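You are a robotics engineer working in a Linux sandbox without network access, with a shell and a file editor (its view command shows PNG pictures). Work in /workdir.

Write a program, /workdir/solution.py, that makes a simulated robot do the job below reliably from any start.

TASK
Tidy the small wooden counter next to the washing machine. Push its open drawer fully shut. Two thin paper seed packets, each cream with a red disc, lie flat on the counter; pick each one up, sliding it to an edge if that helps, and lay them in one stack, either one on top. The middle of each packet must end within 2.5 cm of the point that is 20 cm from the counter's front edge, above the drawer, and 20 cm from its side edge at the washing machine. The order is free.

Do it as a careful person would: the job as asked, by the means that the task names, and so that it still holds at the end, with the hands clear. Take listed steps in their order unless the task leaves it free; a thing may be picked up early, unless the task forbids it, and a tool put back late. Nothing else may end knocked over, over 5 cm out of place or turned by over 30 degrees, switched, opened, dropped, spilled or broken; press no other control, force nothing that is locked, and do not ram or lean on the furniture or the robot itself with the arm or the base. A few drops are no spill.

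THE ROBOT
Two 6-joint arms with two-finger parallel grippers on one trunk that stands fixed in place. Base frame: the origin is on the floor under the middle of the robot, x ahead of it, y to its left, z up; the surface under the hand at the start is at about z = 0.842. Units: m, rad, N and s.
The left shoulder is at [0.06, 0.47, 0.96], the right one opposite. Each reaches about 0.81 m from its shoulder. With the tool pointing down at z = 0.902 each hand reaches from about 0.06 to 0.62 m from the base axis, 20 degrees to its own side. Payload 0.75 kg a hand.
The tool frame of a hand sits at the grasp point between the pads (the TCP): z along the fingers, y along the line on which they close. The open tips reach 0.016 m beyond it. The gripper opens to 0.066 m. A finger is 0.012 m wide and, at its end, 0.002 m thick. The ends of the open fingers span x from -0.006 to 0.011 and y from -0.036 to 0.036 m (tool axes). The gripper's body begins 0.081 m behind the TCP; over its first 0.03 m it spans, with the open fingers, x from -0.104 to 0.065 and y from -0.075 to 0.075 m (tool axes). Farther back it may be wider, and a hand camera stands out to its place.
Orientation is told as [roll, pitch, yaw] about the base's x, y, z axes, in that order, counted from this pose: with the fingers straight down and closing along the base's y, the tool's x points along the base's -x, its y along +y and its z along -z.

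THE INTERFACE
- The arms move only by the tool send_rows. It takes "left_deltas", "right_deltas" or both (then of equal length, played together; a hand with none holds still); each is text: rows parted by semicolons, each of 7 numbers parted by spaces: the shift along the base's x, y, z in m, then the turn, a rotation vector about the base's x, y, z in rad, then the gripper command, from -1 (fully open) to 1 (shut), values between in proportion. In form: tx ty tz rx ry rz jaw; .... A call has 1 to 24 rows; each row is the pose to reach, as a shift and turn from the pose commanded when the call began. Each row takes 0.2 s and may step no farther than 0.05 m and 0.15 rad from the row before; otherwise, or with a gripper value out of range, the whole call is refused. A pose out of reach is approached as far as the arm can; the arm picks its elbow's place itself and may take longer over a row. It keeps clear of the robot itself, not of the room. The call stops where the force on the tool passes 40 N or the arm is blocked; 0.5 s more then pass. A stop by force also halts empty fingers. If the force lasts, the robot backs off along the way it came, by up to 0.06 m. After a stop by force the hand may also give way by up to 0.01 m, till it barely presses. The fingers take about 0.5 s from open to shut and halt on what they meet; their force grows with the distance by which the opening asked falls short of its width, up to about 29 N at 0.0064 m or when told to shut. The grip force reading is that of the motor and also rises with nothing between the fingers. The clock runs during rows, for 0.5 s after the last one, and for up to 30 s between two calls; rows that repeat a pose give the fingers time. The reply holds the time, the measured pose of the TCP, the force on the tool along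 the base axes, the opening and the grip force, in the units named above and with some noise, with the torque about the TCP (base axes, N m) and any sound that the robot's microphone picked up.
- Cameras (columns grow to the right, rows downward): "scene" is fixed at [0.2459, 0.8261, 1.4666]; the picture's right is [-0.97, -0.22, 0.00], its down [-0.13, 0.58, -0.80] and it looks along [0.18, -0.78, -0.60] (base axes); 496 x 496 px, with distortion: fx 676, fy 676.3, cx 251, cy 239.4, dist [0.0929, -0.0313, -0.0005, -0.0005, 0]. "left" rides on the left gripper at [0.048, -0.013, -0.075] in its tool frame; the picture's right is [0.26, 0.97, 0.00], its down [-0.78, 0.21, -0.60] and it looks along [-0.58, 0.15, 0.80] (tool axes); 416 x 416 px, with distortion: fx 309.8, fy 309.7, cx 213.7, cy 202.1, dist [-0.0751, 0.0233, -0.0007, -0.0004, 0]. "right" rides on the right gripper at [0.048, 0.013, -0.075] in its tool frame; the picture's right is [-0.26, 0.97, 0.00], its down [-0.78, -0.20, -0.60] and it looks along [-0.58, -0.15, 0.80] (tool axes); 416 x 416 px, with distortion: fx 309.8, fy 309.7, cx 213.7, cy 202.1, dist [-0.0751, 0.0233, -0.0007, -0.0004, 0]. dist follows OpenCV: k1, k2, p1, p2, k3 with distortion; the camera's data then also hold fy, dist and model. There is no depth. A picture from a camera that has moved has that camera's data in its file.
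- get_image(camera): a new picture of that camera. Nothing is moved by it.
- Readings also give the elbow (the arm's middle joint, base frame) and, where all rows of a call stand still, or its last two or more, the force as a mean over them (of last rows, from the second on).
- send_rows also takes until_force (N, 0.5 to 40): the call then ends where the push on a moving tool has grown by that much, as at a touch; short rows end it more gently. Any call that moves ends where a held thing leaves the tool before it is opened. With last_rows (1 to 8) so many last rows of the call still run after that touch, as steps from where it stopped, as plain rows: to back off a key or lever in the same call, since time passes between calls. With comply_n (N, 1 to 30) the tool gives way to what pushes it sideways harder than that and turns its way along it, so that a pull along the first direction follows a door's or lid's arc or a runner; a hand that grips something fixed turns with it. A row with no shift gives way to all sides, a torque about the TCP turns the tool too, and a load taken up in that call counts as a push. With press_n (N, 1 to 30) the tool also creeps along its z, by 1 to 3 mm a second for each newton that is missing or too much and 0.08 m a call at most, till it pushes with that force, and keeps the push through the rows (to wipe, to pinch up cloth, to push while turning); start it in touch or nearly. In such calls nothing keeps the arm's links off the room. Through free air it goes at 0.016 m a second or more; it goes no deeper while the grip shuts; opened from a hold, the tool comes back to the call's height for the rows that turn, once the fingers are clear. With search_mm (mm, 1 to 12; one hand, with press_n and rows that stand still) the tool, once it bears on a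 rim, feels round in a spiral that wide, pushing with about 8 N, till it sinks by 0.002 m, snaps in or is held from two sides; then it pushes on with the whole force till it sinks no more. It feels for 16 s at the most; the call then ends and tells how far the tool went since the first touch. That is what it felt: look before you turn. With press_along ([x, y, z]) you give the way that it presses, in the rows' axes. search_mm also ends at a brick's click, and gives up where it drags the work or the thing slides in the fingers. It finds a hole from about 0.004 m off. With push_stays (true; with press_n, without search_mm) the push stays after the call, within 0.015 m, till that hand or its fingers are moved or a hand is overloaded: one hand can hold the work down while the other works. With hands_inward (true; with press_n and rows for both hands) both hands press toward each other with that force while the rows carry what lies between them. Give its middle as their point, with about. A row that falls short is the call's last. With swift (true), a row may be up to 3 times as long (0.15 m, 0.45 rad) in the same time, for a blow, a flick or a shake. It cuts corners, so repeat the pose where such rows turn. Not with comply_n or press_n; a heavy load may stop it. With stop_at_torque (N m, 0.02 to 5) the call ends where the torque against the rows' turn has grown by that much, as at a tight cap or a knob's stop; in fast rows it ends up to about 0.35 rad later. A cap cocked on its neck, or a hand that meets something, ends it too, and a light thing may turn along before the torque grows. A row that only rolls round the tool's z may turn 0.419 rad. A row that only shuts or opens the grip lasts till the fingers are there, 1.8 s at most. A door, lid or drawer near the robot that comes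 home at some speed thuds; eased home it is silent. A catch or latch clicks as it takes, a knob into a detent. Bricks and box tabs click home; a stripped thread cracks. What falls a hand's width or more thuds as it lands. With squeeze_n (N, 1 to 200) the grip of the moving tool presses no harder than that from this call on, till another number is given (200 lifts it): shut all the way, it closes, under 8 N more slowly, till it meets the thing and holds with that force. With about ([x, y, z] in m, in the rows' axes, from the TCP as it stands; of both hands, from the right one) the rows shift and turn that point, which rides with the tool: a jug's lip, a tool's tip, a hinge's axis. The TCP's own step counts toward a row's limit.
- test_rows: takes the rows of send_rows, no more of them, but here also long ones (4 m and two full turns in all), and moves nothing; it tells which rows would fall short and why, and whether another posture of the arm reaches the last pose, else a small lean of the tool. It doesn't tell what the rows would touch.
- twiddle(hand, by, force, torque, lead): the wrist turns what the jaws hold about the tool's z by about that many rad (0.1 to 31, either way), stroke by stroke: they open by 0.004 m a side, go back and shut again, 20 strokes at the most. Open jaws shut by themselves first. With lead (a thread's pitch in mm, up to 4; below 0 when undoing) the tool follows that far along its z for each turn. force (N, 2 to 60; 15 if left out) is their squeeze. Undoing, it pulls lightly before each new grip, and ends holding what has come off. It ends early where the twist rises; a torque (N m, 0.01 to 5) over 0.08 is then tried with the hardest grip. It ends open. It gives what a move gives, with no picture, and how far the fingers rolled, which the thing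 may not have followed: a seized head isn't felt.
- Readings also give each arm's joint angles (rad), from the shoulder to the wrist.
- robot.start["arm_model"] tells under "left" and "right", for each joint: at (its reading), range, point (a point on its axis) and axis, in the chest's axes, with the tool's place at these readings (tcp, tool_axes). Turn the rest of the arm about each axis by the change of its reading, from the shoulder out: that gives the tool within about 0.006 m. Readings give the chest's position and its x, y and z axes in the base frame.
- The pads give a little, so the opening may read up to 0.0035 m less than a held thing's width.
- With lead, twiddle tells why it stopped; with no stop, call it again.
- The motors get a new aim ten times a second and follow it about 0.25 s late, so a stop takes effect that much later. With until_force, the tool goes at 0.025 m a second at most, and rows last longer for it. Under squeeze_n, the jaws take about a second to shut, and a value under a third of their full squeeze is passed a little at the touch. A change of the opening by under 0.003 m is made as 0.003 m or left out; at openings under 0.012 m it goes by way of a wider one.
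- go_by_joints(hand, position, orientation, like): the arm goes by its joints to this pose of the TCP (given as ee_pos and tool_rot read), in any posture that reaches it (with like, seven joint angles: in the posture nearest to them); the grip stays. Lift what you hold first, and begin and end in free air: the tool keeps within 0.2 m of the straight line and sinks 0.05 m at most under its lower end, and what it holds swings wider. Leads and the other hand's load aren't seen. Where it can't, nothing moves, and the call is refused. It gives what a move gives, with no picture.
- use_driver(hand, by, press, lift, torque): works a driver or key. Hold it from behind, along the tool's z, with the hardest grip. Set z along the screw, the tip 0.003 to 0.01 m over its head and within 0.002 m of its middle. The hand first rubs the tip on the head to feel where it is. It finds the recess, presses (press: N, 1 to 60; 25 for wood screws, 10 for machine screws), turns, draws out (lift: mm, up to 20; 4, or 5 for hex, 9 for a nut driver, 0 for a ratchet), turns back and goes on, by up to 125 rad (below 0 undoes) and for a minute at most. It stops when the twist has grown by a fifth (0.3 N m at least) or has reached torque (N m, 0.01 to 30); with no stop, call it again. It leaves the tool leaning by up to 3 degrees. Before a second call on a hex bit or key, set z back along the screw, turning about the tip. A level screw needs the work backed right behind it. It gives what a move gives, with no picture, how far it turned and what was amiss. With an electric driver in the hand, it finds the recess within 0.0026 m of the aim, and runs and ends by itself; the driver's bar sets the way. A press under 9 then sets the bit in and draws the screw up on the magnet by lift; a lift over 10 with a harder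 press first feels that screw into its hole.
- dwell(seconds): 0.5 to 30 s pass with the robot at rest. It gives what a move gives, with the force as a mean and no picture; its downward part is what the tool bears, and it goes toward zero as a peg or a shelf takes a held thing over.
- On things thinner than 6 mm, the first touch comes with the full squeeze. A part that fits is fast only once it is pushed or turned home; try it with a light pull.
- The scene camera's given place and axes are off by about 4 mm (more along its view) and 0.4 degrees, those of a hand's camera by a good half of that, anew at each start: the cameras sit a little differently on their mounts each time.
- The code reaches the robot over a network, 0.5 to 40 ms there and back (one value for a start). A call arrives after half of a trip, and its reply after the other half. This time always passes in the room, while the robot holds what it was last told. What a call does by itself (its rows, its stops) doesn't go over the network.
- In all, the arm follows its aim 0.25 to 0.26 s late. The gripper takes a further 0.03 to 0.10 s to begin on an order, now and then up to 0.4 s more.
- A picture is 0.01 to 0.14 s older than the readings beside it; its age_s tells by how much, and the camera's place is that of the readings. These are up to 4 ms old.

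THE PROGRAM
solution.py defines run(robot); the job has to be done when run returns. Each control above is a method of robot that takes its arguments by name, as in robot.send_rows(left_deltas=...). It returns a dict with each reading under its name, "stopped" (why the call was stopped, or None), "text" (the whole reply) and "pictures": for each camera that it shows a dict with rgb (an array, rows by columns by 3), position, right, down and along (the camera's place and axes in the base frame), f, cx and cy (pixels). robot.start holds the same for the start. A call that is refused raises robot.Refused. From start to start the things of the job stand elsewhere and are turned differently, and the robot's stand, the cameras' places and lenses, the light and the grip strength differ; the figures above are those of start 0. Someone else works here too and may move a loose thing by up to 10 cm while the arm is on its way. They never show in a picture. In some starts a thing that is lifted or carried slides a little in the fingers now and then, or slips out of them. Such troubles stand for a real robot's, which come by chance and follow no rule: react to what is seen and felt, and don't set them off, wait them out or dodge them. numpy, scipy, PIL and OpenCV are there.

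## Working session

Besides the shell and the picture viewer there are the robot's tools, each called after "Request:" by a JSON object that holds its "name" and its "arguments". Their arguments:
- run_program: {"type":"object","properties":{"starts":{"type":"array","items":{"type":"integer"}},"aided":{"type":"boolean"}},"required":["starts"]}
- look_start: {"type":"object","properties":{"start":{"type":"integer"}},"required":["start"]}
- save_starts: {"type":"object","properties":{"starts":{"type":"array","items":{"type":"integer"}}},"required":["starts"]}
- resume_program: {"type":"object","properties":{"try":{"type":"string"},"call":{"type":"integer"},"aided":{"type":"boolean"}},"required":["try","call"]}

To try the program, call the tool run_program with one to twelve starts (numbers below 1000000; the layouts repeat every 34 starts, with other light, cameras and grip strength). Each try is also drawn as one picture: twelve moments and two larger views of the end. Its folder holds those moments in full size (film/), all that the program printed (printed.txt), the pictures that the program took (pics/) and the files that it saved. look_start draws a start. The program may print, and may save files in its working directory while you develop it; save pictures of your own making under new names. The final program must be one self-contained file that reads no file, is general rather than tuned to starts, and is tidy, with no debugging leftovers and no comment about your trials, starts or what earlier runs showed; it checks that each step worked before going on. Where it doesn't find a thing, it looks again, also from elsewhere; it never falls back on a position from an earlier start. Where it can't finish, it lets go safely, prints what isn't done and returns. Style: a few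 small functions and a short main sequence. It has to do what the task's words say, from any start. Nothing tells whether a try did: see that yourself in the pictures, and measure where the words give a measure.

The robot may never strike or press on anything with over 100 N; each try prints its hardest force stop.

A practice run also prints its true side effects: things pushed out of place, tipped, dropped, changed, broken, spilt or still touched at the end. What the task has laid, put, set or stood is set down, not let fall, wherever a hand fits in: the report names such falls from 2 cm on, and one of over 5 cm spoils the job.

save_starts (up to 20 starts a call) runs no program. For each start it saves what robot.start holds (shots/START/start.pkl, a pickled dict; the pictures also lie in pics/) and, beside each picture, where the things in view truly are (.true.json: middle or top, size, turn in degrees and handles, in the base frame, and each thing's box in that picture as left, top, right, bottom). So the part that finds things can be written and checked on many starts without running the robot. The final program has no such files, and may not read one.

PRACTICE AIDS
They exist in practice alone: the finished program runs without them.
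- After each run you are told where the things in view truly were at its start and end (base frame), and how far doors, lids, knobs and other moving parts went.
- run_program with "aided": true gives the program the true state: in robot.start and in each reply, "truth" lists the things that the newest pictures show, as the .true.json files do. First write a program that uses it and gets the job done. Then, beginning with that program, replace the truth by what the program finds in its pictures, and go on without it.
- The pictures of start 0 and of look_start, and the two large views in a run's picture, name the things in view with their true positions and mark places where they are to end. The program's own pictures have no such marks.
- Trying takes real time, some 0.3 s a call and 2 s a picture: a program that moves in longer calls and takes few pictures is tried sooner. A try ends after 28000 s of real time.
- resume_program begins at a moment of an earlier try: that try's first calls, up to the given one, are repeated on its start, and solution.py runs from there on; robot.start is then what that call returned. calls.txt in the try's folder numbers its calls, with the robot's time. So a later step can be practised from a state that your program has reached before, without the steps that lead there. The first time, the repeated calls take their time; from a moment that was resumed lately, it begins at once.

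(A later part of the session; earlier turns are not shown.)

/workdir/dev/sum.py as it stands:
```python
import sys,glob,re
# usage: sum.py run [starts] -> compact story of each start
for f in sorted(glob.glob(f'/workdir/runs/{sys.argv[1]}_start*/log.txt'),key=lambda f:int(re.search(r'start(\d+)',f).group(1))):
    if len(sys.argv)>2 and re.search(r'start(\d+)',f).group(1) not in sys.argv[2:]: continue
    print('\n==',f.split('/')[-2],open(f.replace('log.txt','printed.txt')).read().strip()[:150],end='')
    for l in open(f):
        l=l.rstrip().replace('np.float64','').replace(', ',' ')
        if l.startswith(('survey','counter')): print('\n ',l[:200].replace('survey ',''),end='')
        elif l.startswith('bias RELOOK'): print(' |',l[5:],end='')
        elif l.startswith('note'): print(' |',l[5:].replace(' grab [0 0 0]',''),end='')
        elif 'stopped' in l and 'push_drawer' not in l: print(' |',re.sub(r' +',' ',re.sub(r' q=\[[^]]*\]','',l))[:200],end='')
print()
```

Request:
{"name": "run_program", "arguments": {"starts": [30,2,5,3,24,9], "aided": true}}

```text
start 30: the program ran to its end; ended at 118 s after 57 calls; force stops 3, the hardest at 40 N; side effects: seed packet on the floor; picture: runs/019_start30/film.png
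truly, at the start (base frame, m): soap cupboard drawer middle [0.52, -0.02, 0.735], slid to 0.12 (shut 0.0, open 0.336); seed packet middle [0.58, 0.23, 0.856], its own corners [[0.625, 0.199, 0.855], [0.625, 0.259, 0.855], [0.536, 0.261, 0.855], [0.535, 0.201, 0.855]], 100% lying open; folding top top [0.7, -0.02, 0.855], turned -90.0 degrees; seed packet middle [0.57, -0.01, 0.856], its own corners [[0.613, -0.042, 0.855], [0.617, 0.017, 0.855], [0.527, 0.023, 0.855], [0.523, -0.037, 0.855]], 100% lying open; second peg jaw middle [0.537, -0.218, 0.869], turned to -0.0 degrees (shut 0.0, open 9.0); third peg jaw middle [0.569, -0.197, 0.869], turned to -0.0 degrees (shut 0.0, open 9.0); blue clothes peg middle [0.569, -0.199, 0.862], turned 79.0 degrees; laundry soap bar middle [0.42, -0.155, 0.724], turned -86.0 degrees; laundry soap bar middle [0.421, -0.059, 0.724], turned -94.0 degrees; seventh peg jaw middle [0.576, -0.25, 0.869], turned to -0.0 degrees (shut 0.0, open 9.0); wooden clothes peg middle [0.575, -0.252, 0.862], turned 57.0 degrees; sixth peg jaw middle [0.611, -0.21, 0.869], turned to -0.0 degrees (shut 0.0, open 9.0); red clothes peg middle [0.611, -0.212, 0.862], turned 104.0 degrees; laundry soap bar middle [0.421, 0.133, 0.724], turned -87.0 degrees; peg basket middle [0.616, -0.23, 0.88], turned -87.0 degrees; ninth peg jaw middle [0.628, -0.207, 0.869], turned to -0.0 degrees (shut 0.0, open 9.0)
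truly, at the end (base frame, m): soap cupboard drawer middle [0.64, -0.02, 0.735], slid to -0.0 (shut 0.0, open 0.336); seed packet middle [0.58, 0.23, 0.856], its own corners [[0.625, 0.199, 0.855], [0.625, 0.259, 0.855], [0.536, 0.261, 0.855], [0.535, 0.201, 0.855]], 100% lying open; folding top top [0.7, -0.02, 0.855], turned -90.0 degrees; seed packet middle [0.405, 0.003, 0.001], its own corners [[0.435, -0.042, 0.002], [0.375, -0.042, 0.001], [0.375, 0.048, 0.002], [0.435, 0.048, 0.001]], 100% lying open; second peg jaw middle [0.537, -0.218, 0.869], turned to -0.0 degrees (shut 0.0, open 9.0); washing machine start button middle [0.384, 0.395, 0.76], slid to -0.0 (shut 0.0, open 0.002); third peg jaw middle [0.569, -0.197, 0.869], turned to -0.0 degrees (shut 0.0, open 9.0); seventh peg jaw middle [0.576, -0.25, 0.869], turned to -0.0 degrees (shut 0.0, open 9.0); wooden clothes peg middle [0.575, -0.252, 0.862], turned 57.0 degrees; sixth peg jaw middle [0.611, -0.21, 0.869], turned to -0.0 degrees (shut 0.0, open 9.0); peg basket middle [0.616, -0.23, 0.88], turned -87.0 degrees; fifth peg jaw middle [0.616, -0.271, 0.869], turned to -0.0 degrees (shut 0.0, open 9.0); yellow clothes peg middle [0.618, -0.272, 0.862], turned 164.0 degrees; ninth peg jaw middle [0.628, -0.207, 0.869], turned to -0.0 degrees (shut 0.0, open 9.0); first peg jaw middle [0.661, -0.247, 0.869], turned to -0.0 degrees (shut 0.0, open 9.0); red clothes peg middle [0.662, -0.249, 0.862], turned 109.0 degrees
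truly, parts that move: soap cupboard drawer slides from 0 (shut) to 336 (open) mm: 120 at the start, -0 to 120 on the way, -0 at the end; second peg jaw turns from 0 (shut) to 9 (open) degrees: -0 at the start, -0 to -0 on the way, -0 at the end; third peg jaw turns from 0 (shut) to 9 (open) degrees: -0 at the start, -0 to -0 on the way, -0 at the end; seventh peg jaw turns from 0 (shut) to 9 (open) degrees: -0 at the start, -0 to -0 on the way, -0 at the end; sixth peg jaw turns from 0 (shut) to 9 (open) degrees: -0 at the start, -0 to -0 on the way, -0 at the end; ninth peg jaw turns from 0 (shut) to 9 (open) degrees: -0 at the start, -0 to -0 on the way, -0 at the end; washing machine start button slides from 0 (shut) to 2 (open) mm: -0 at the start, -0 to -0 on the way, -0 at the end; fifth peg jaw turns from 0 (shut) to 9 (open) degrees: -0 at the start, -0 to -0 on the way, -0 at the end
Not done: stacking the seed packets (a seed packet is nowhere to be seen).

start 2: the program ran to its end; ended at 265 s after 148 calls; force stops 1, the hardest at 40 N; side effects: none; picture: runs/019_start2/film.png
truly, at the start (base frame, m): soap cupboard drawer middle [0.47, 0.03, 0.735], slid to 0.12 (shut 0.0, open 0.336); seed packet middle [0.53, 0.28, 0.856], its own corners [[0.575, 0.249, 0.855], [0.576, 0.309, 0.855], [0.486, 0.311, 0.855], [0.485, 0.251, 0.855]], 100% lying open; folding top top [0.65, 0.03, 0.855], turned -90.0 degrees; seed packet middle [0.52, 0.041, 0.855], its own corners [[0.563, 0.008, 0.855], [0.567, 0.068, 0.855], [0.477, 0.073, 0.855], [0.473, 0.014, 0.855]], 100% lying open; second peg jaw middle [0.551, -0.054, 0.869], turned to -0.0 degrees (shut 0.0, open 9.0); wooden clothes peg middle [0.551, -0.052, 0.862],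 turned -110.0 degrees; seventh peg jaw middle [0.59, -0.086, 0.869], turned to -0.0 degrees (shut 0.0, open 9.0); third peg jaw middle [0.583, -0.033, 0.869], turned to -0.0 degrees (shut 0.0, open 9.0); wooden clothes peg middle [0.589, -0.088, 0.862], turned 57.0 degrees; blue clothes peg middle [0.583, -0.035, 0.862], turned 79.0 degrees; laundry soap bar middle [0.37, -0.105, 0.724], turned -86.0 degrees; laundry soap bar middle [0.371, -0.009, 0.724], turned -94.0 degrees; laundry soap bar middle [0.371, 0.183, 0.724], turned -88.0 degrees; laundry soap bar middle [0.371, 0.281, 0.724], turned -88.0 degrees; sixth peg jaw middle [0.625, -0.046, 0.869], turned to -0.0 degrees (shut 0.0, open 9.0); fifth peg jaw middle [0.63, -0.107, 0.869], turned to -0.0 degrees (shut 0.0, open 9.0)
truly, at the end (base frame, m): soap cupboard drawer middle [0.59, 0.03, 0.735], slid to -0.0 (shut 0.0, open 0.336); seed packet middle [0.621, 0.173, 0.856], its own corners [[0.668, 0.145, 0.855], [0.665, 0.205, 0.855], [0.575, 0.201, 0.855], [0.578, 0.141, 0.855]], 100% lying open; folding top top [0.65, 0.03, 0.855], turned -90.0 degrees; seed packet middle [0.619, 0.174, 0.856], its own corners [[0.665, 0.146, 0.855], [0.663, 0.206, 0.855], [0.573, 0.203, 0.855], [0.575, 0.143, 0.855]], 100% lying open; second peg jaw middle [0.552, -0.052, 0.869], turned to -0.0 degrees (shut 0.0, open 9.0); wooden clothes peg middle [0.552, -0.05, 0.862], turned -111.0 degrees; seventh peg jaw middle [0.591, -0.084, 0.869], turned to -0.0 degrees (shut 0.0, open 9.0); wooden clothes peg middle [0.59, -0.086, 0.862], turned 57.0 degrees; third peg jaw middle [0.585, -0.031, 0.869], turned to -0.0 degrees (shut 0.0, open 9.0); blue clothes peg middle [0.584, -0.033, 0.862], turned 78.0 degrees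; fifth peg jaw middle [0.631, -0.106, 0.869], turned to -0.0 degrees (shut 0.0, open 9.0); yellow clothes peg middle [0.633, -0.106, 0.862], turned 163.0 degrees; peg basket middle [0.631, -0.065, 0.88], turned -88.0 degrees; sixth peg jaw middle [0.626, -0.045, 0.869], turned to -0.0 degrees (shut 0.0, open 9.0)
truly, parts that move: soap cupboard drawer slides from 0 (shut) to 336 (open) mm: 120 at the start, -0 to 120 on the way, -0 at the end; second peg jaw turns from 0 (shut) to 9 (open) degrees: -0 at the start, -0 to -0 on the way, -0 at the end; seventh peg jaw turns from 0 (shut) to 9 (open) degrees: -0 at the start, -0 to -0 on the way, -0 at the end; third peg jaw turns from 0 (shut) to 9 (open) degrees: -0 at the start, -0 to -0 on the way, -0 at the end; sixth peg jaw turns from 0 (shut) to 9 (open) degrees: -0 at the start, -0 to -0 on the way, -0 at the end; fifth peg jaw turns from 0 (shut) to 9 (open) degrees: -0 at the start, -0 to -0 on the way, -0 at the end; washing machine start button slides from 0 (shut) to 2 (open) mm: -0 at the start, -0 to -0 on the way, -0 at the end; ninth peg jaw turns from 0 (shut) to 9 (open) degrees: -0 at the start, -0 to -0 on the way, -0 at the end
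Done: the drawer is shut and the seed packets lie stacked at the goal.

start 5: the program ran to its end; ended at 258 s after 145 calls; force stops 1, the hardest at 61 N; side effects: none; picture: runs/019_start5/film.png
truly, at the start (base frame, m): soap cupboard drawer middle [0.52, 0.03, 0.735], slid to 0.12 (shut 0.0, open 0.336); seed packet middle [0.58, 0.28, 0.856], its own corners [[0.625, 0.249, 0.855], [0.625, 0.309, 0.855], [0.536, 0.311, 0.855], [0.535, 0.251, 0.855]], 100% lying open; folding top top [0.7, 0.03, 0.855], turned -90.0 degrees; seed packet middle [0.57, 0.04, 0.856], its own corners [[0.613, 0.008, 0.855], [0.617, 0.067, 0.855], [0.527, 0.073, 0.855], [0.523, 0.013, 0.855]], 100% lying open; laundry soap bar middle [0.42, -0.105, 0.724], turned -86.0 degrees; laundry soap bar middle [0.421, -0.009, 0.724], turned -94.0 degrees; laundry soap bar middle [0.419, 0.087, 0.724], turned -86.0 degrees; laundry soap bar middle [0.421, 0.281, 0.724], turned -88.0 degrees; laundry soap bar middle [0.421, 0.183, 0.724], turned -87.0 degrees; washing machine start button middle [0.384, 0.445, 0.76], slid to -0.0 (shut 0.0, open 0.002); washing machine power button middle [0.384, 0.55, 0.76], slid to -0.0 (shut 0.0, open 0.002)
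truly, at the end (base frame, m): soap cupboard drawer middle [0.64, 0.03, 0.735], slid to -0.0 (shut 0.0, open 0.336); seed packet middle [0.668, 0.174, 0.856], its own corners [[0.712, 0.143, 0.855], [0.714, 0.203, 0.855], [0.624, 0.205, 0.855], [0.622, 0.145, 0.855]], 100% lying open; folding top top [0.7, 0.03, 0.855], turned -90.0 degrees; seed packet middle [0.666, 0.176, 0.856], its own corners [[0.71, 0.145, 0.856], [0.712, 0.205, 0.855], [0.622, 0.207, 0.855], [0.62, 0.147, 0.855]], 100% lying open
truly, parts that move: soap cupboard drawer slides from 0 (shut) to 336 (open) mm: 120 at the start, -0 to 120 on the way, -0 at the end; washing machine start button slides from 0 (shut) to 2 (open) mm: -0 at the start, -0 to -0 on the way, -0 at the end; washing machine power button slides from 0 (shut) to 2 (open) mm: -0 at the start, -0 to -0 on the way, -0 at the end; soap cupboard left door turns from 0 (shut) to 92 (open) degrees: 0 at the start, 0 to 0 on the way, 0 at the end; third peg jaw turns from 0 (shut) to 9 (open) degrees: -0 at the start, -0 to -0 on the way, -0 at the end; second peg jaw turns from 0 (shut) to 9 (open) degrees: -0 at the start, -0 to -0 on the way, -0 at the end; sixth peg jaw turns from 0 (shut) to 9 (open) degrees: -0 at the start, -0 to -0 on the way, -0 at the end; ninth peg jaw turns from 0 (shut) to 9 (open) degrees: -0 at the start, -0 to -0 on the way, -0 at the end
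Done: the drawer is shut and the seed packets lie stacked at the goal.

start 3: the program ran to its end; ended at 239 s after 143 calls; force stops 1, the hardest at 40 N; side effects: none; picture: runs/019_start3/film.png
truly, at the start (base frame, m): soap cupboard drawer middle [0.47, -0.02, 0.735], slid to 0.12 (shut 0.0, open 0.336); seed packet middle [0.53, 0.23, 0.856], its own corners [[0.575, 0.199, 0.855], [0.576, 0.259, 0.855], [0.486, 0.261, 0.855], [0.485, 0.201, 0.855]], 100% lying open; folding top top [0.65, -0.02, 0.855], turned -90.0 degrees; seed packet middle [0.52, -0.01, 0.856], its own corners [[0.563, -0.042, 0.855], [0.567, 0.017, 0.855], [0.477, 0.022, 0.855], [0.473, -0.037, 0.855]], 100% lying open; laundry soap bar middle [0.371, 0.133, 0.724], turned -88.0 degrees; laundry soap bar middle [0.371, 0.231, 0.724], turned -88.0 degrees; laundry soap bar middle [0.369, 0.037, 0.724], turned -86.0 degrees; laundry soap bar middle [0.37, -0.155, 0.724], turned -86.0 degrees; laundry soap bar middle [0.371, -0.059, 0.724], turned -94.0 degrees; washing machine start button middle [0.334, 0.395, 0.76], slid to -0.0 (shut 0.0, open 0.002)
truly, at the end (base frame, m): soap cupboard drawer middle [0.59, -0.02, 0.735], slid to -0.0 (shut 0.0, open 0.336); seed packet middle [0.624, 0.121, 0.856], its own corners [[0.669, 0.09, 0.855], [0.67, 0.15, 0.855], [0.58, 0.152, 0.855], [0.579, 0.092, 0.855]], 100% lying open; folding top top [0.65, -0.02, 0.855], turned -90.0 degrees; seed packet middle [0.618, 0.125, 0.856], its own corners [[0.662, 0.094, 0.856], [0.664, 0.154, 0.855], [0.574, 0.157, 0.855], [0.572, 0.097, 0.855]], 100% lying open; second peg jaw middle [0.667, -0.218, 0.869], turned to -0.0 degrees (shut 0.0, open 9.0)
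truly, parts that move: soap cupboard drawer slides from 0 (shut) to 336 (open) mm: 120 at the start, -0 to 120 on the way, -0 at the end; washing machine start button slides from 0 (shut) to 2 (open) mm: -0 at the start, -0 to -0 on the way, -0 at the end; second peg jaw turns from 0 (shut) to 9 (open) degrees: -0 at the start, -0 to -0 on the way, -0 at the end; washing machine power button slides from 0 (shut) to 2 (open) mm: -0 at the start, -0 to -0 on the way, -0 at the end; third peg jaw turns from 0 (shut) to 9 (open) degrees: -0 at the start, -0 to -0 on the way, -0 at the end; sixth peg jaw turns from 0 (shut) to 9 (open) degrees: -0 at the start, -0 to -0 on the way, -0 at the end; ninth peg jaw turns from 0 (shut) to 9 (open) degrees: -0 at the start, -0 to -0 on the way, -0 at the end; seventh peg jaw turns from 0 (shut) to 9 (open) degrees: -0 at the start, -0 to -0 on the way, -0 at the end
Done: the drawer is shut and the seed packets lie stacked at the goal.

start 24: the program ran to its end; ended at 263 s after 143 calls; force stops 1, the hardest at 40 N; side effects: none; picture: runs/019_start24/film.png
truly, at the start (base frame, m): soap cupboard drawer middle [0.47, 0.03, 0.735], slid to 0.12 (shut 0.0, open 0.336); seed packet middle [0.53, 0.28, 0.856], its own corners [[0.575, 0.249, 0.855], [0.576, 0.309, 0.855], [0.486, 0.311, 0.855], [0.485, 0.251, 0.855]], 100% lying open; folding top top [0.65, 0.03, 0.855], turned -90.0 degrees; seed packet middle [0.52, 0.04, 0.856], its own corners [[0.563, 0.008, 0.855], [0.567, 0.067, 0.855], [0.477, 0.072, 0.855], [0.473, 0.013, 0.855]], 100% lying open; laundry soap bar middle [0.371, 0.281, 0.724], turned -88.0 degrees; washing machine start button middle [0.334, 0.445, 0.76], slid to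 -0.0 (shut 0.0, open 0.002); laundry soap bar middle [0.371, 0.183, 0.724], turned -88.0 degrees; laundry soap bar middle [0.37, -0.105, 0.724], turned -86.0 degrees; laundry soap bar middle [0.371, -0.009, 0.724], turned -94.0 degrees; laundry soap bar middle [0.369, 0.087, 0.724], turned -86.0 degrees; washing machine power button middle [0.334, 0.55, 0.76], slid to -0.0 (shut 0.0, open 0.002); second peg jaw middle [0.613, -0.168, 0.869], turned to -0.0 degrees (shut 0.0, open 9.0); wooden clothes peg middle [0.613, -0.166, 0.862], turned -110.0 degrees; third peg jaw middle [0.645, -0.147, 0.869], turned to -0.0 degrees (shut 0.0, open 9.0); blue clothes peg middle [0.645, -0.149, 0.862], turned 79.0 degrees; washing powder glass middle [0.77, 0.5, 0.903], turned -90.0 degrees
truly, at the end (base frame, m): soap cupboard drawer middle [0.59, 0.03, 0.735], slid to -0.0 (shut 0.0, open 0.336); seed packet middle [0.622, 0.173, 0.856], its own corners [[0.666, 0.143, 0.855], [0.667, 0.203, 0.855], [0.577, 0.204, 0.855], [0.576, 0.144, 0.856]], 100% lying open; folding top top [0.65, 0.03, 0.855], turned -90.0 degrees; seed packet middle [0.617, 0.176, 0.856], its own corners [[0.665, 0.151, 0.855], [0.659, 0.21, 0.855], [0.569, 0.201, 0.855], [0.575, 0.142, 0.855]], 100% lying open; washing machine start button middle [0.334, 0.445, 0.76], slid to -0.0 (shut 0.0, open 0.002); second peg jaw middle [0.613, -0.168, 0.869], turned to -0.0 degrees (shut 0.0, open 9.0); wooden clothes peg middle [0.613, -0.166, 0.862], turned -110.0 degrees; washing machine power button middle [0.334, 0.55, 0.76], slid to -0.0 (shut 0.0, open 0.002); third peg jaw middle [0.645, -0.147, 0.869], turned to -0.0 degrees (shut 0.0, open 9.0); blue clothes peg middle [0.645, -0.149, 0.862],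 turned 79.0 degrees; seventh peg jaw middle [0.652, -0.2, 0.869], turned to -0.0 degrees (shut 0.0, open 9.0); wooden clothes peg middle [0.651, -0.202, 0.862], turned 57.0 degrees
truly, parts that move: soap cupboard drawer slides from 0 (shut) to 336 (open) mm: 120 at the start, -0 to 120 on the way, -0 at the end; washing machine start button slides from 0 (shut) to 2 (open) mm: -0 at the start, -0 to -0 on the way, -0 at the end; washing machine power button slides from 0 (shut) to 2 (open) mm: -0 at the start, -0 to -0 on the way, -0 at the end; second peg jaw turns from 0 (shut) to 9 (open) degrees: -0 at the start, -0 to -0 on the way, -0 at the end; third peg jaw turns from 0 (shut) to 9 (open) degrees: -0 at the start, -0 to -0 on the way, -0 at the end; seventh peg jaw turns from 0 (shut) to 9 (open) degrees: -0 at the start, -0 to -0 on the way, -0 at the end; soap cupboard left door turns from 0 (shut) to 92 (open) degrees: 0 at the start, 0 to 0 on the way, 0 at the end; sixth peg jaw turns from 0 (shut) to 9 (open) degrees: -0 at the start, -0 to -0 on the way, -0 at the end
Done: the drawer is shut and the seed packets lie stacked at the goal.

start 9: the program ran to its end; ended at 245 s after 133 calls; force stops 1, the hardest at 40 N; side effects: none; picture: runs/019_start9/film.png
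truly, at the start (base frame, m): soap cupboard drawer middle [0.47, -0.02, 0.735], slid to 0.12 (shut 0.0, open 0.336); seed packet middle [0.53, 0.23, 0.856], its own corners [[0.575, 0.199, 0.855], [0.576, 0.259, 0.855], [0.486, 0.261, 0.855], [0.485, 0.201, 0.855]], 100% lying open; folding top top [0.65, -0.02, 0.855], turned -90.0 degrees; seed packet middle [0.52, -0.01, 0.856], its own corners [[0.563, -0.042, 0.855], [0.567, 0.017, 0.855], [0.477, 0.022, 0.855], [0.473, -0.037, 0.855]], 100% lying open; laundry soap bar middle [0.37, -0.155, 0.724], turned -86.0 degrees; laundry soap bar middle [0.371, -0.059, 0.724], turned -94.0 degrees; second peg jaw middle [0.551, -0.253, 0.869], turned to -0.0 degrees (shut 0.0, open 9.0); third peg jaw middle [0.583, -0.232, 0.869], turned to -0.0 degrees (shut 0.0, open 9.0); laundry soap bar middle [0.369, 0.037, 0.724], turned -86.0 degrees; laundry soap bar middle [0.371, 0.133, 0.724], turned -88.0 degrees; laundry soap bar middle [0.371, 0.231, 0.724], turned -88.0 degrees; blue clothes peg middle [0.583, -0.234, 0.862], turned 79.0 degrees; washing machine start button middle [0.334, 0.395, 0.76], slid to -0.0 (shut 0.0, open 0.002); seventh peg jaw middle [0.59, -0.285, 0.869], turned to -0.0 degrees (shut 0.0, open 9.0); wooden clothes peg middle [0.589, -0.287, 0.862], turned 57.0 degrees; sixth peg jaw middle [0.625, -0.245, 0.869], turned to -0.0 degrees (shut 0.0, open 9.0)
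truly, at the end (base frame, m): soap cupboard drawer middle [0.59, -0.02, 0.735], slid to -0.0 (shut 0.0, open 0.336); seed packet middle [0.623, 0.12, 0.856], its own corners [[0.669, 0.092, 0.855], [0.667, 0.152, 0.855], [0.577, 0.148, 0.855], [0.579, 0.089, 0.855]], 100% lying open; folding top top [0.65, -0.02, 0.855], turned -90.0 degrees; seed packet middle [0.617, 0.122, 0.856], its own corners [[0.662, 0.091, 0.855], [0.663, 0.15, 0.856], [0.573, 0.153, 0.855], [0.572, 0.093, 0.855]], 100% lying open; washing machine start button middle [0.334, 0.395, 0.76], slid to -0.0 (shut 0.0, open 0.002); second peg jaw middle [0.551, -0.253, 0.869], turned to -0.0 degrees (shut 0.0, open 9.0); third peg jaw middle [0.583, -0.232, 0.869], turned to -0.0 degrees (shut 0.0, open 9.0); seventh peg jaw middle [0.59, -0.285, 0.869], turned to -0.0 degrees (shut 0.0, open 9.0); wooden clothes peg middle [0.589, -0.287, 0.862], turned 57.0 degrees; sixth peg jaw middle [0.625, -0.245, 0.869], turned to -0.0 degrees (shut 0.0, open 9.0); peg basket middle [0.63, -0.265, 0.88], turned -87.0 degrees; fifth peg jaw middle [0.63, -0.306, 0.869], turned to -0.0 degrees (shut 0.0, open 9.0); ninth peg jaw middle [0.642, -0.242, 0.869], turned to -0.0 degrees (shut 0.0, open 9.0); yellow clothes peg middle [0.632, -0.307, 0.862], turned 164.0 degrees
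truly, parts that move: soap cupboard drawer slides from 0 (shut) to 336 (open) mm: 120 at the start, -0 to 120 on the way, -0 at the end; second peg jaw turns from 0 (shut) to 9 (open) degrees: -0 at the start, -0 to -0 on the way, -0 at the end; third peg jaw turns from 0 (shut) to 9 (open) degrees: -0 at the start, -0 to -0 on the way, -0 at the end; washing machine start button slides from 0 (shut) to 2 (open) mm: -0 at the start, -0 to -0 on the way, -0 at the end; seventh peg jaw turns from 0 (shut) to 9 (open) degrees: -0 at the start, -0 to -0 on the way, -0 at the end; sixth peg jaw turns from 0 (shut) to 9 (open) degrees: -0 at the start, -0 to -0 on the way, -0 at the end; washing machine power button slides from 0 (shut) to 2 (open) mm: -0 at the start, -0 to -0 on the way, -0 at the end; ninth peg jaw turns from 0 (shut) to 9 (open) degrees: -0 at the start, -0 to -0 on the way, -0 at the end
Done: the drawer is shut and the seed packets lie stacked at the goal.
```

```bash
cd /workdir && python3 dev/sum.py 019 | sed -E 's/ bias \[[^]]*\] sight -?[0-9]+//g'
```

```text
== 019_start2 Done: the drawer is shut and the seed packets lie stacked at the goal.
  counter scenario rot
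  counter [0.4211 0.3691 0.855 ] 0.5 bias [-2 0 0]
  @20 [111 -91 -1 1.0] [99 -329 -4 0.88] | slide to [120 -110] spin 40 | ^^ staged
  @32 [117 -113 38 1.0] [99 -329 -4 0.89] | slide to [100 -120] spin 40 | ^^ staged
  @45 [104 -126 77 1.0] [99 -329 -4 0.88] | slide to [90 -300] spin 50 | ^^ staged
  @56 [104 -126 77 1.0] [89 -308 38 1.0] | slide to [80 -140] spin -34
  @69 [76 -140 42 1.0] [89 -308 38 1.0] | slide to [80 -140] spin -34
  @81 [75 -143 8 1.0] [89 -308 38 1.0] | slide to [13 -143] spin -8
  @93 [89 -308 38 1.0] [16 -144 0 0.77] | pick True
  @109 [89 -308 38 1.0] [201 -198 2 0.99] | slide to [80 -270] spin -34
  @121 [81 -268 7 1.0] [201 -198 2 0.99] | slide to [13 -268] spin -7
  @133 [201 -198 2 0.99] [13 -269 0 0.77] | pick True
  @148 [199 -198 2 0.91] [200 -197 2 0.0]
== 019_start3 Done: the drawer is shut and the seed packets lie stacked at the goal.
  counter scenario blind
  counter [0.4086 0.32   0.855 ] 0.5 bias [14 0 0]
  @34 [111 -88 -1 0.84] [118 -329 -5 0.0] | slide to [13 -140] spin 1
  @55 [14 -142 1 0.64] [118 -329 -6 0.0] | pick True
  @81 [205 -199 -1 0.97] [117 -332 -6 0.0] | RELOOK now [-4 -2 3] | slide to [80 -270] spin 6
  @97 [205 -199 -1 0.97] [118 -329 -5 0.0] | slide to [80 -270] spin 5
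  @110 [205 -199 -1 0.98] [60 -272 1 0.96] | RELOOK now [17 -6 1] | slide to [13 -270] spin -1
  @116 [60 -272 1 0.97] [205 -199 -1 0.97] | slide to [13 -270] spin -1
  @128 [205 -199 -1 0.98] [13 -274 2 0.66] | pick True
  @143 [199 -194 -2 0.63] [205 -200 -2 0.0]
== 019_start5 Done: the drawer is shut and the seed packets lie stacked at the goal.
  counter scenario slip
  counter [0.4737 0.374  0.855 ] 0.0 bias [-3 0 0]
  @21 [102 -332 -3 0.99] [112 -90 0 0.79] | RELOOK now [-4 -8 0] | slide to [13 -140] spin 0
  @27 [102 -332 -3 0.99] [112 -90 0 0.79] | slide to [13 -140] spin 0
  @39 [102 -332 -3 0.97] [11 -145 0 0.68] | pick True | ^^ dropped
  @52 [102 -332 -3 0.99] [45 -144 -2 0.87] | slide to [13 -144] spin 2
  @64 [102 -332 -3 0.99] [14 -147 2 0.63] | pick True
  @79 [102 -332 -3 0.99] [200 -196 -1 0.83] | slide to [13 -270] spin 3
  @92 [200 -196 -1 0.83] [12 -272 2 0.69] | pick True | ^^ dropped
  @106 [169 -215 0 0.64] [201 -199 0 0.0] | slide to [80 -215] spin 0 grab [-33 -18 0]
  @118 [79 -219 -1 0.92] [201 -196 -1 0.83] | slide to [13 -219] spin 1
  @130 [201 -196 -1 0.83] [13 -221 2 0.68] | pick True
  @145 [200 -194 -1 0.65] [200 -198 -1 0.0]
== 019_start9 Done: the drawer is shut and the seed packets lie stacked at the goal.
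  counter scenario off
  counter [0.4259 0.315  0.855 ] 0.0 bias [4 0 0]
  @22 [111 -92 -1 1.0] [101 -333 -3 1.0] | RELOOK now [-2 12 0] | slide to [13 -140] spin 1
  @28 [111 -92 -1 1.0] [101 -333 -3 1.0] | slide to [13 -140] spin 1
  @40 [101 -333 -3 1.0] [11 -142 0 0.79] | pick True
  @55 [101 -333 -3 1.0] [215 -211 1 0.99] | slide to [200 -200] spin 0
  @67 [101 -333 -3 1.0] [201 -200 1 0.99] | slide to [13 -270] spin 3
  @79 [201 -200 1 0.98] [12 -273 0 0.78] | pick True
  @94 [201 -166 0 0.8] [201 -200 1 0.61] | slide to [80 -166] spin 0 grab [1 18 0]
  @106 [77 -169 0 1.0] [201 -200 1 0.99] | slide to [13 -169] spin 0
  @118 [201 -200 1 0.98] [13 -170 1 0.79] | pick True
  @133 [199 -202 0 0.82] [202 -201 0 0.0]
== 019_start24 Done: the drawer is shut and the seed packets lie stacked at the goal.
  counter scenario behind
  counter [0.4223 0.3662 0.855 ] 0.5 bias [-1 0 0]
  @22 [111 -90 -1 1.0] [101 -331 -3 0.99] | slide to [13 -140] spin 1
  @34 [101 -331 -3 1.0] [14 -142 0 0.77] | pick True
  @50 [200 -201 -1 0.99] [101 -331 -3 0.99] | slide to [13 -270] spin 3 | ^^ staged
  @62 [200 -201 -1 0.99] [12 -271 0 0.77] | slide to [285 -190] spin 0 grab [-33 18 0] | ^^ staged
  @74 [281 -187 -1 1.0] [12 -271 0 0.77] | pick True
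  @89 [198 -197 0 0.89] [289 -187 -2 0.89] | slide to [269 -92] spin 2
  @101 [268 -88 2 0.99] [196 -194 4 0.99] | slide to [80 -140] spin -2
  @115 [76 -137 0 1.0] [196 -195 4 1.0] | slide to [13 -140] spin 0
  @127 [196 -195 4 1.0] [13 -141 0 0.77] | pick True
  @143 [202 -197 -1 0.74] [199 -194 -1 0.0]
== 019_start30 Not done: stacking the seed packets (a seed packet is nowhere to be seen).
  counter scenario far
  counter [0.4643 0.319  0.855 ] 0.0 bias [12 0 0]
  @22 [109 -90 -1 0.99] [100 -330 -3 0.99] | slide to [150 -360] spin 0 | ^^ staged
  @35 [109 -90 -1 1.0] [17 -274 -10 0.82] |  42 93.8 l packets:665>_put:657>slide:494 n=18 tip=[0.4792 0.0509 0.7885] h=1 d=51 F=[ 6 -11 -2] o=0.0 g=17 stopped in row 11 (left hand): the force on the tool passed its limit at 40 N (the readings  | slide to [180 -385] spin 0 grab [-29 24 0] | ^^ staged |  44 96.9 l y:408>scene_views:386>park:376 n= 5 tip=[0.4722 0.0492 0.8215] h=5 d=55 F=[ 4 -8 1] o=0.0 g=18 stopped in row 4 (left hand): the force on the tool passed its limit at 40 N (the readings are
```

```bash
cd /workdir && sed -n '/^survey @22/,$p' runs/019_start30/log.txt | cut -c1-190 | head -42
```

```text
survey @22 [109, -90, -1, 0.99] [100, -330, -3, 0.99]
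 23   64.1 l >_put:657>slide:484>locate:428 n=17 tip=[ 0.5566 -0.0036  0.9412] h=-33 d=45 F=[-16  15  -2] o=0.066 g=0 q=[ 1.03 -0.28  0.64] 
 24   65.0 l >_put:657>slide:484>locate:430 n= 2 tip=[ 0.5606 -0.0002  0.9146] h=-33 d=45 F=[ 1 -2  4] o=0.066 g=0 q=[ 1.07 -0.3   0.58] 
 25 image left [0.58, 0.23, 0.856] z=[0.855, 0.855, 0.855, 0.855] open=1.0 [0.57, -0.01, 0.856] z=[0.855, 0.855, 0.855, 0.855] open=1.0
    found [ 0.5717 -0.0071  0.8512] yaw=-1 s=0.76
bias [8, 4, -5] now [12, 0, 0]
 26   66.6 l packets:665>_put:657>slide:488 n= 5 tip=[ 0.5715 -0.0079  0.8861] h=-33 d=45 F=[-16  15   2] o=0.0 g=17 q=[ 1.   -0.3   0.56] 
 27   68.0 l packets:665>_put:657>slide:488 n= 4 tip=[ 0.5726 -0.0056  0.8596] h=-33 d=46 F=[ 2 -3  6] o=0.0 g=17 q=[ 1.03 -0.33  0.51] 
 28   70.9 l packets:665>_put:657>slide:489 n=12 tip=[ 0.5744 -0.0071  0.8554] h=-33 d=45 F=[-3  2  8] o=0.0 g=17 q=[ 1.03 -0.36  0.48] 
 29   73.7 l packets:665>_put:657>slide:494 n=11 tip=[ 0.6183 -0.0364  0.8555] h=-33 d=44 F=[-16  14   8] o=0.0 g=17 q=[ 0.37 -0.21  0.78] 
 30   74.4 l packets:665>_put:657>slide:494 n= 1 tip=[ 0.6194 -0.0366  0.8553] h=-33 d=44 F=[ 12 -15  11] o=0.0 g=17 q=[ 0.38 -0.21  0.77] 
 31   75.1 l packets:665>_put:657>slide:494 n= 1 tip=[ 0.6187 -0.0352  0.8554] h=-33 d=45 F=[ 4 -8  9] o=0.0 g=17 q=[ 0.36 -0.2   0.8 ] 
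 32   76.9 l packets:665>_put:657>slide:498 n= 6 tip=[ 0.6185 -0.0267  0.8554] h=-32 d=47 F=[-4  4  0] o=0.0 g=18 q=[ 0.31 -0.18  0.87] 
note slide to [150, -360] spin 0 grab [0, 0, 0] bias [8, 4, -1] sight 4
note ^^ staged
 33   77.6 l y:408>scene_views:386>park:376 n= 5 tip=[ 0.6182 -0.0265  0.8554] h=-32 d=47 F=[-5  4 -1] o=0.0 g=17 q=[ 0.3  -0.18  0.87] 
 34   81.7 l y:408>scene_views:386>park:378 n=17 tip=[0.2415 0.1834 0.9803] h=-50 d=52 F=[ 8 -9 -1] o=0.0659 g=0 q=[ 2.37 -0.26  0.56] 
 35 image scene [0.58, 0.23, 0.856] z=[0.855, 0.855, 0.855, 0.855] open=1.0 [0.487, 0.046, 0.855] z=[0.855, 0.855, 0.852, 0.852] open=1.0
    found [0.573  0.2287 0.8562] yaw=-1 s=1.00 [0.4816 0.0447 0.8562] yaw=-10 s=0.82
survey @35 [109, -90, -1, 1.0] [17, -274, -10, 0.82]
 36   84.5 l >_put:657>slide:484>locate:428 n=11 tip=[0.436  0.0736 0.9423] h=0 d=46 F=[-7 14 -2] o=0.0659 g=0 q=[ 1.53 -0.85  0.95] 
 37   85.5 l >_put:657>slide:484>locate:430 n= 2 tip=[0.4418 0.0736 0.9145] h=1 d=45 F=[ 0 -3  5] o=0.0659 g=0 q=[ 1.55 -0.91  0.9 ] 
 38 image left [0.58, 0.23, 0.856] z=[0.855, 0.855, 0.855, 0.855] open=1.0 [0.487, 0.046, 0.855] z=[0.855, 0.855, 0.852, 0.852] open=1.0
    found [0.4909 0.0531 0.8487] yaw=-8 s=0.83
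bias [9, 8, -8] now [8, 4, -1]
 39   86.9 l packets:665>_put:657>slide:488 n= 4 tip=[0.4623 0.0758 0.8824] h=-0 d=50 F=[-10  11   2] o=0.0 g=18 q=[ 1.5  -0.81  0.83] 
 40   88.2 l packets:665>_put:657>slide:488 n= 4 tip=[0.4604 0.0775 0.8581] h=0 d=50 F=[ 0 -2  5] o=0.0 g=17 q=[ 1.52 -0.84  0.8 ] 
 41   91.2 l packets:665>_put:657>slide:489 n=12 tip=[0.4615 0.0788 0.822 ] h=0 d=50 F=[ 0 -3  5] o=0.0 g=18 q=[ 1.55 -0.92  0.74] 
 42   93.8 l packets:665>_put:657>slide:494 n=18 tip=[0.4792 0.0509 0.7885] h=1 d=51 F=[  6 -11  -2] o=0.0 g=17 q=[ 1.34 -0.84  0.78] stopped in row 11 (left hand): the force on the tool pas
 43   95.7 l packets:665>_put:657>slide:498 n= 7 tip=[0.4769 0.0487 0.8088] h=2 d=53 F=[ -1  -1 -16] o=0.0 g=17 q=[ 1.32 -0.78  0.82] 
note slide to [180, -385] spin 0 grab [-29, 24, 0] bias [9, 8, -68] sight -60
note ^^ staged
 44   96.9 l y:408>scene_views:386>park:376 n= 5 tip=[0.4722 0.0492 0.8215] h=5 d=55 F=[ 4 -8  1] o=0.0 g=18 q=[ 1.26 -0.7   0.92] stopped in row 4 (left hand): the force on the tool passed 
 45   99.9 l y:408>scene_views:386>park:378 n=12 tip=[0.2459 0.1868 0.977 ] h=-51 d=52 F=[  7 -10  -2] o=0.066 g=0 q=[ 2.38 -0.21  0.55] 
 46 image scene [0.58, 0.23, 0.856] z=[0.855, 0.855, 0.855, 0.855] open=1.0 [0.405, 0.003, 0.001] z=[0.002, 0.001, 0.002, 0.001] open=1.0
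    found [0.573  0.2287 0.8562] yaw=-1 s=0.99
 47  101.7 l y:408>scene_views:386>park:378 n= 6 tip=[0.1577 0.1204 0.963 ] h=-73 d=52 F=[-2 10  0] o=0.066 g=0 q=[ 2.34 -0.07  0.47] 
 48 image scene [0.58, 0.23, 0.856] z=[0.855, 0.855, 0.855, 0.855] open=1.0 [0.405, 0.003, 0.001] z=[0.002, 0.001, 0.002, 0.001] open=1.0
    found [0.573  0.2287 0.8562] yaw=-1 s=1.00
 49  105.7 l :564>survey:414>hand_views:393 n=17 tip=[0.2236 0.1592 1.0175] h=-29 d=65 F=[-4 11 -5] o=0.066 g=0 q=[ 1.99 -0.33  1.1 ] 
 50  108.6 l :564>survey:414>hand_views:393 n=12 tip=[0.2813 0.199  1.0761] h=61 d=89 F=[-8 10 -9] o=0.066 g=0 q=[ 1.49 -0.01  1.68] 
 51 image left [0.58, 0.23, 0.856] z=[0.855, 0.855, 0.855, 0.855] open=1.0 [0.405, 0.003, 0.001] z=[0.002, 0.001, 0.002, 0.001] open=1.0
```

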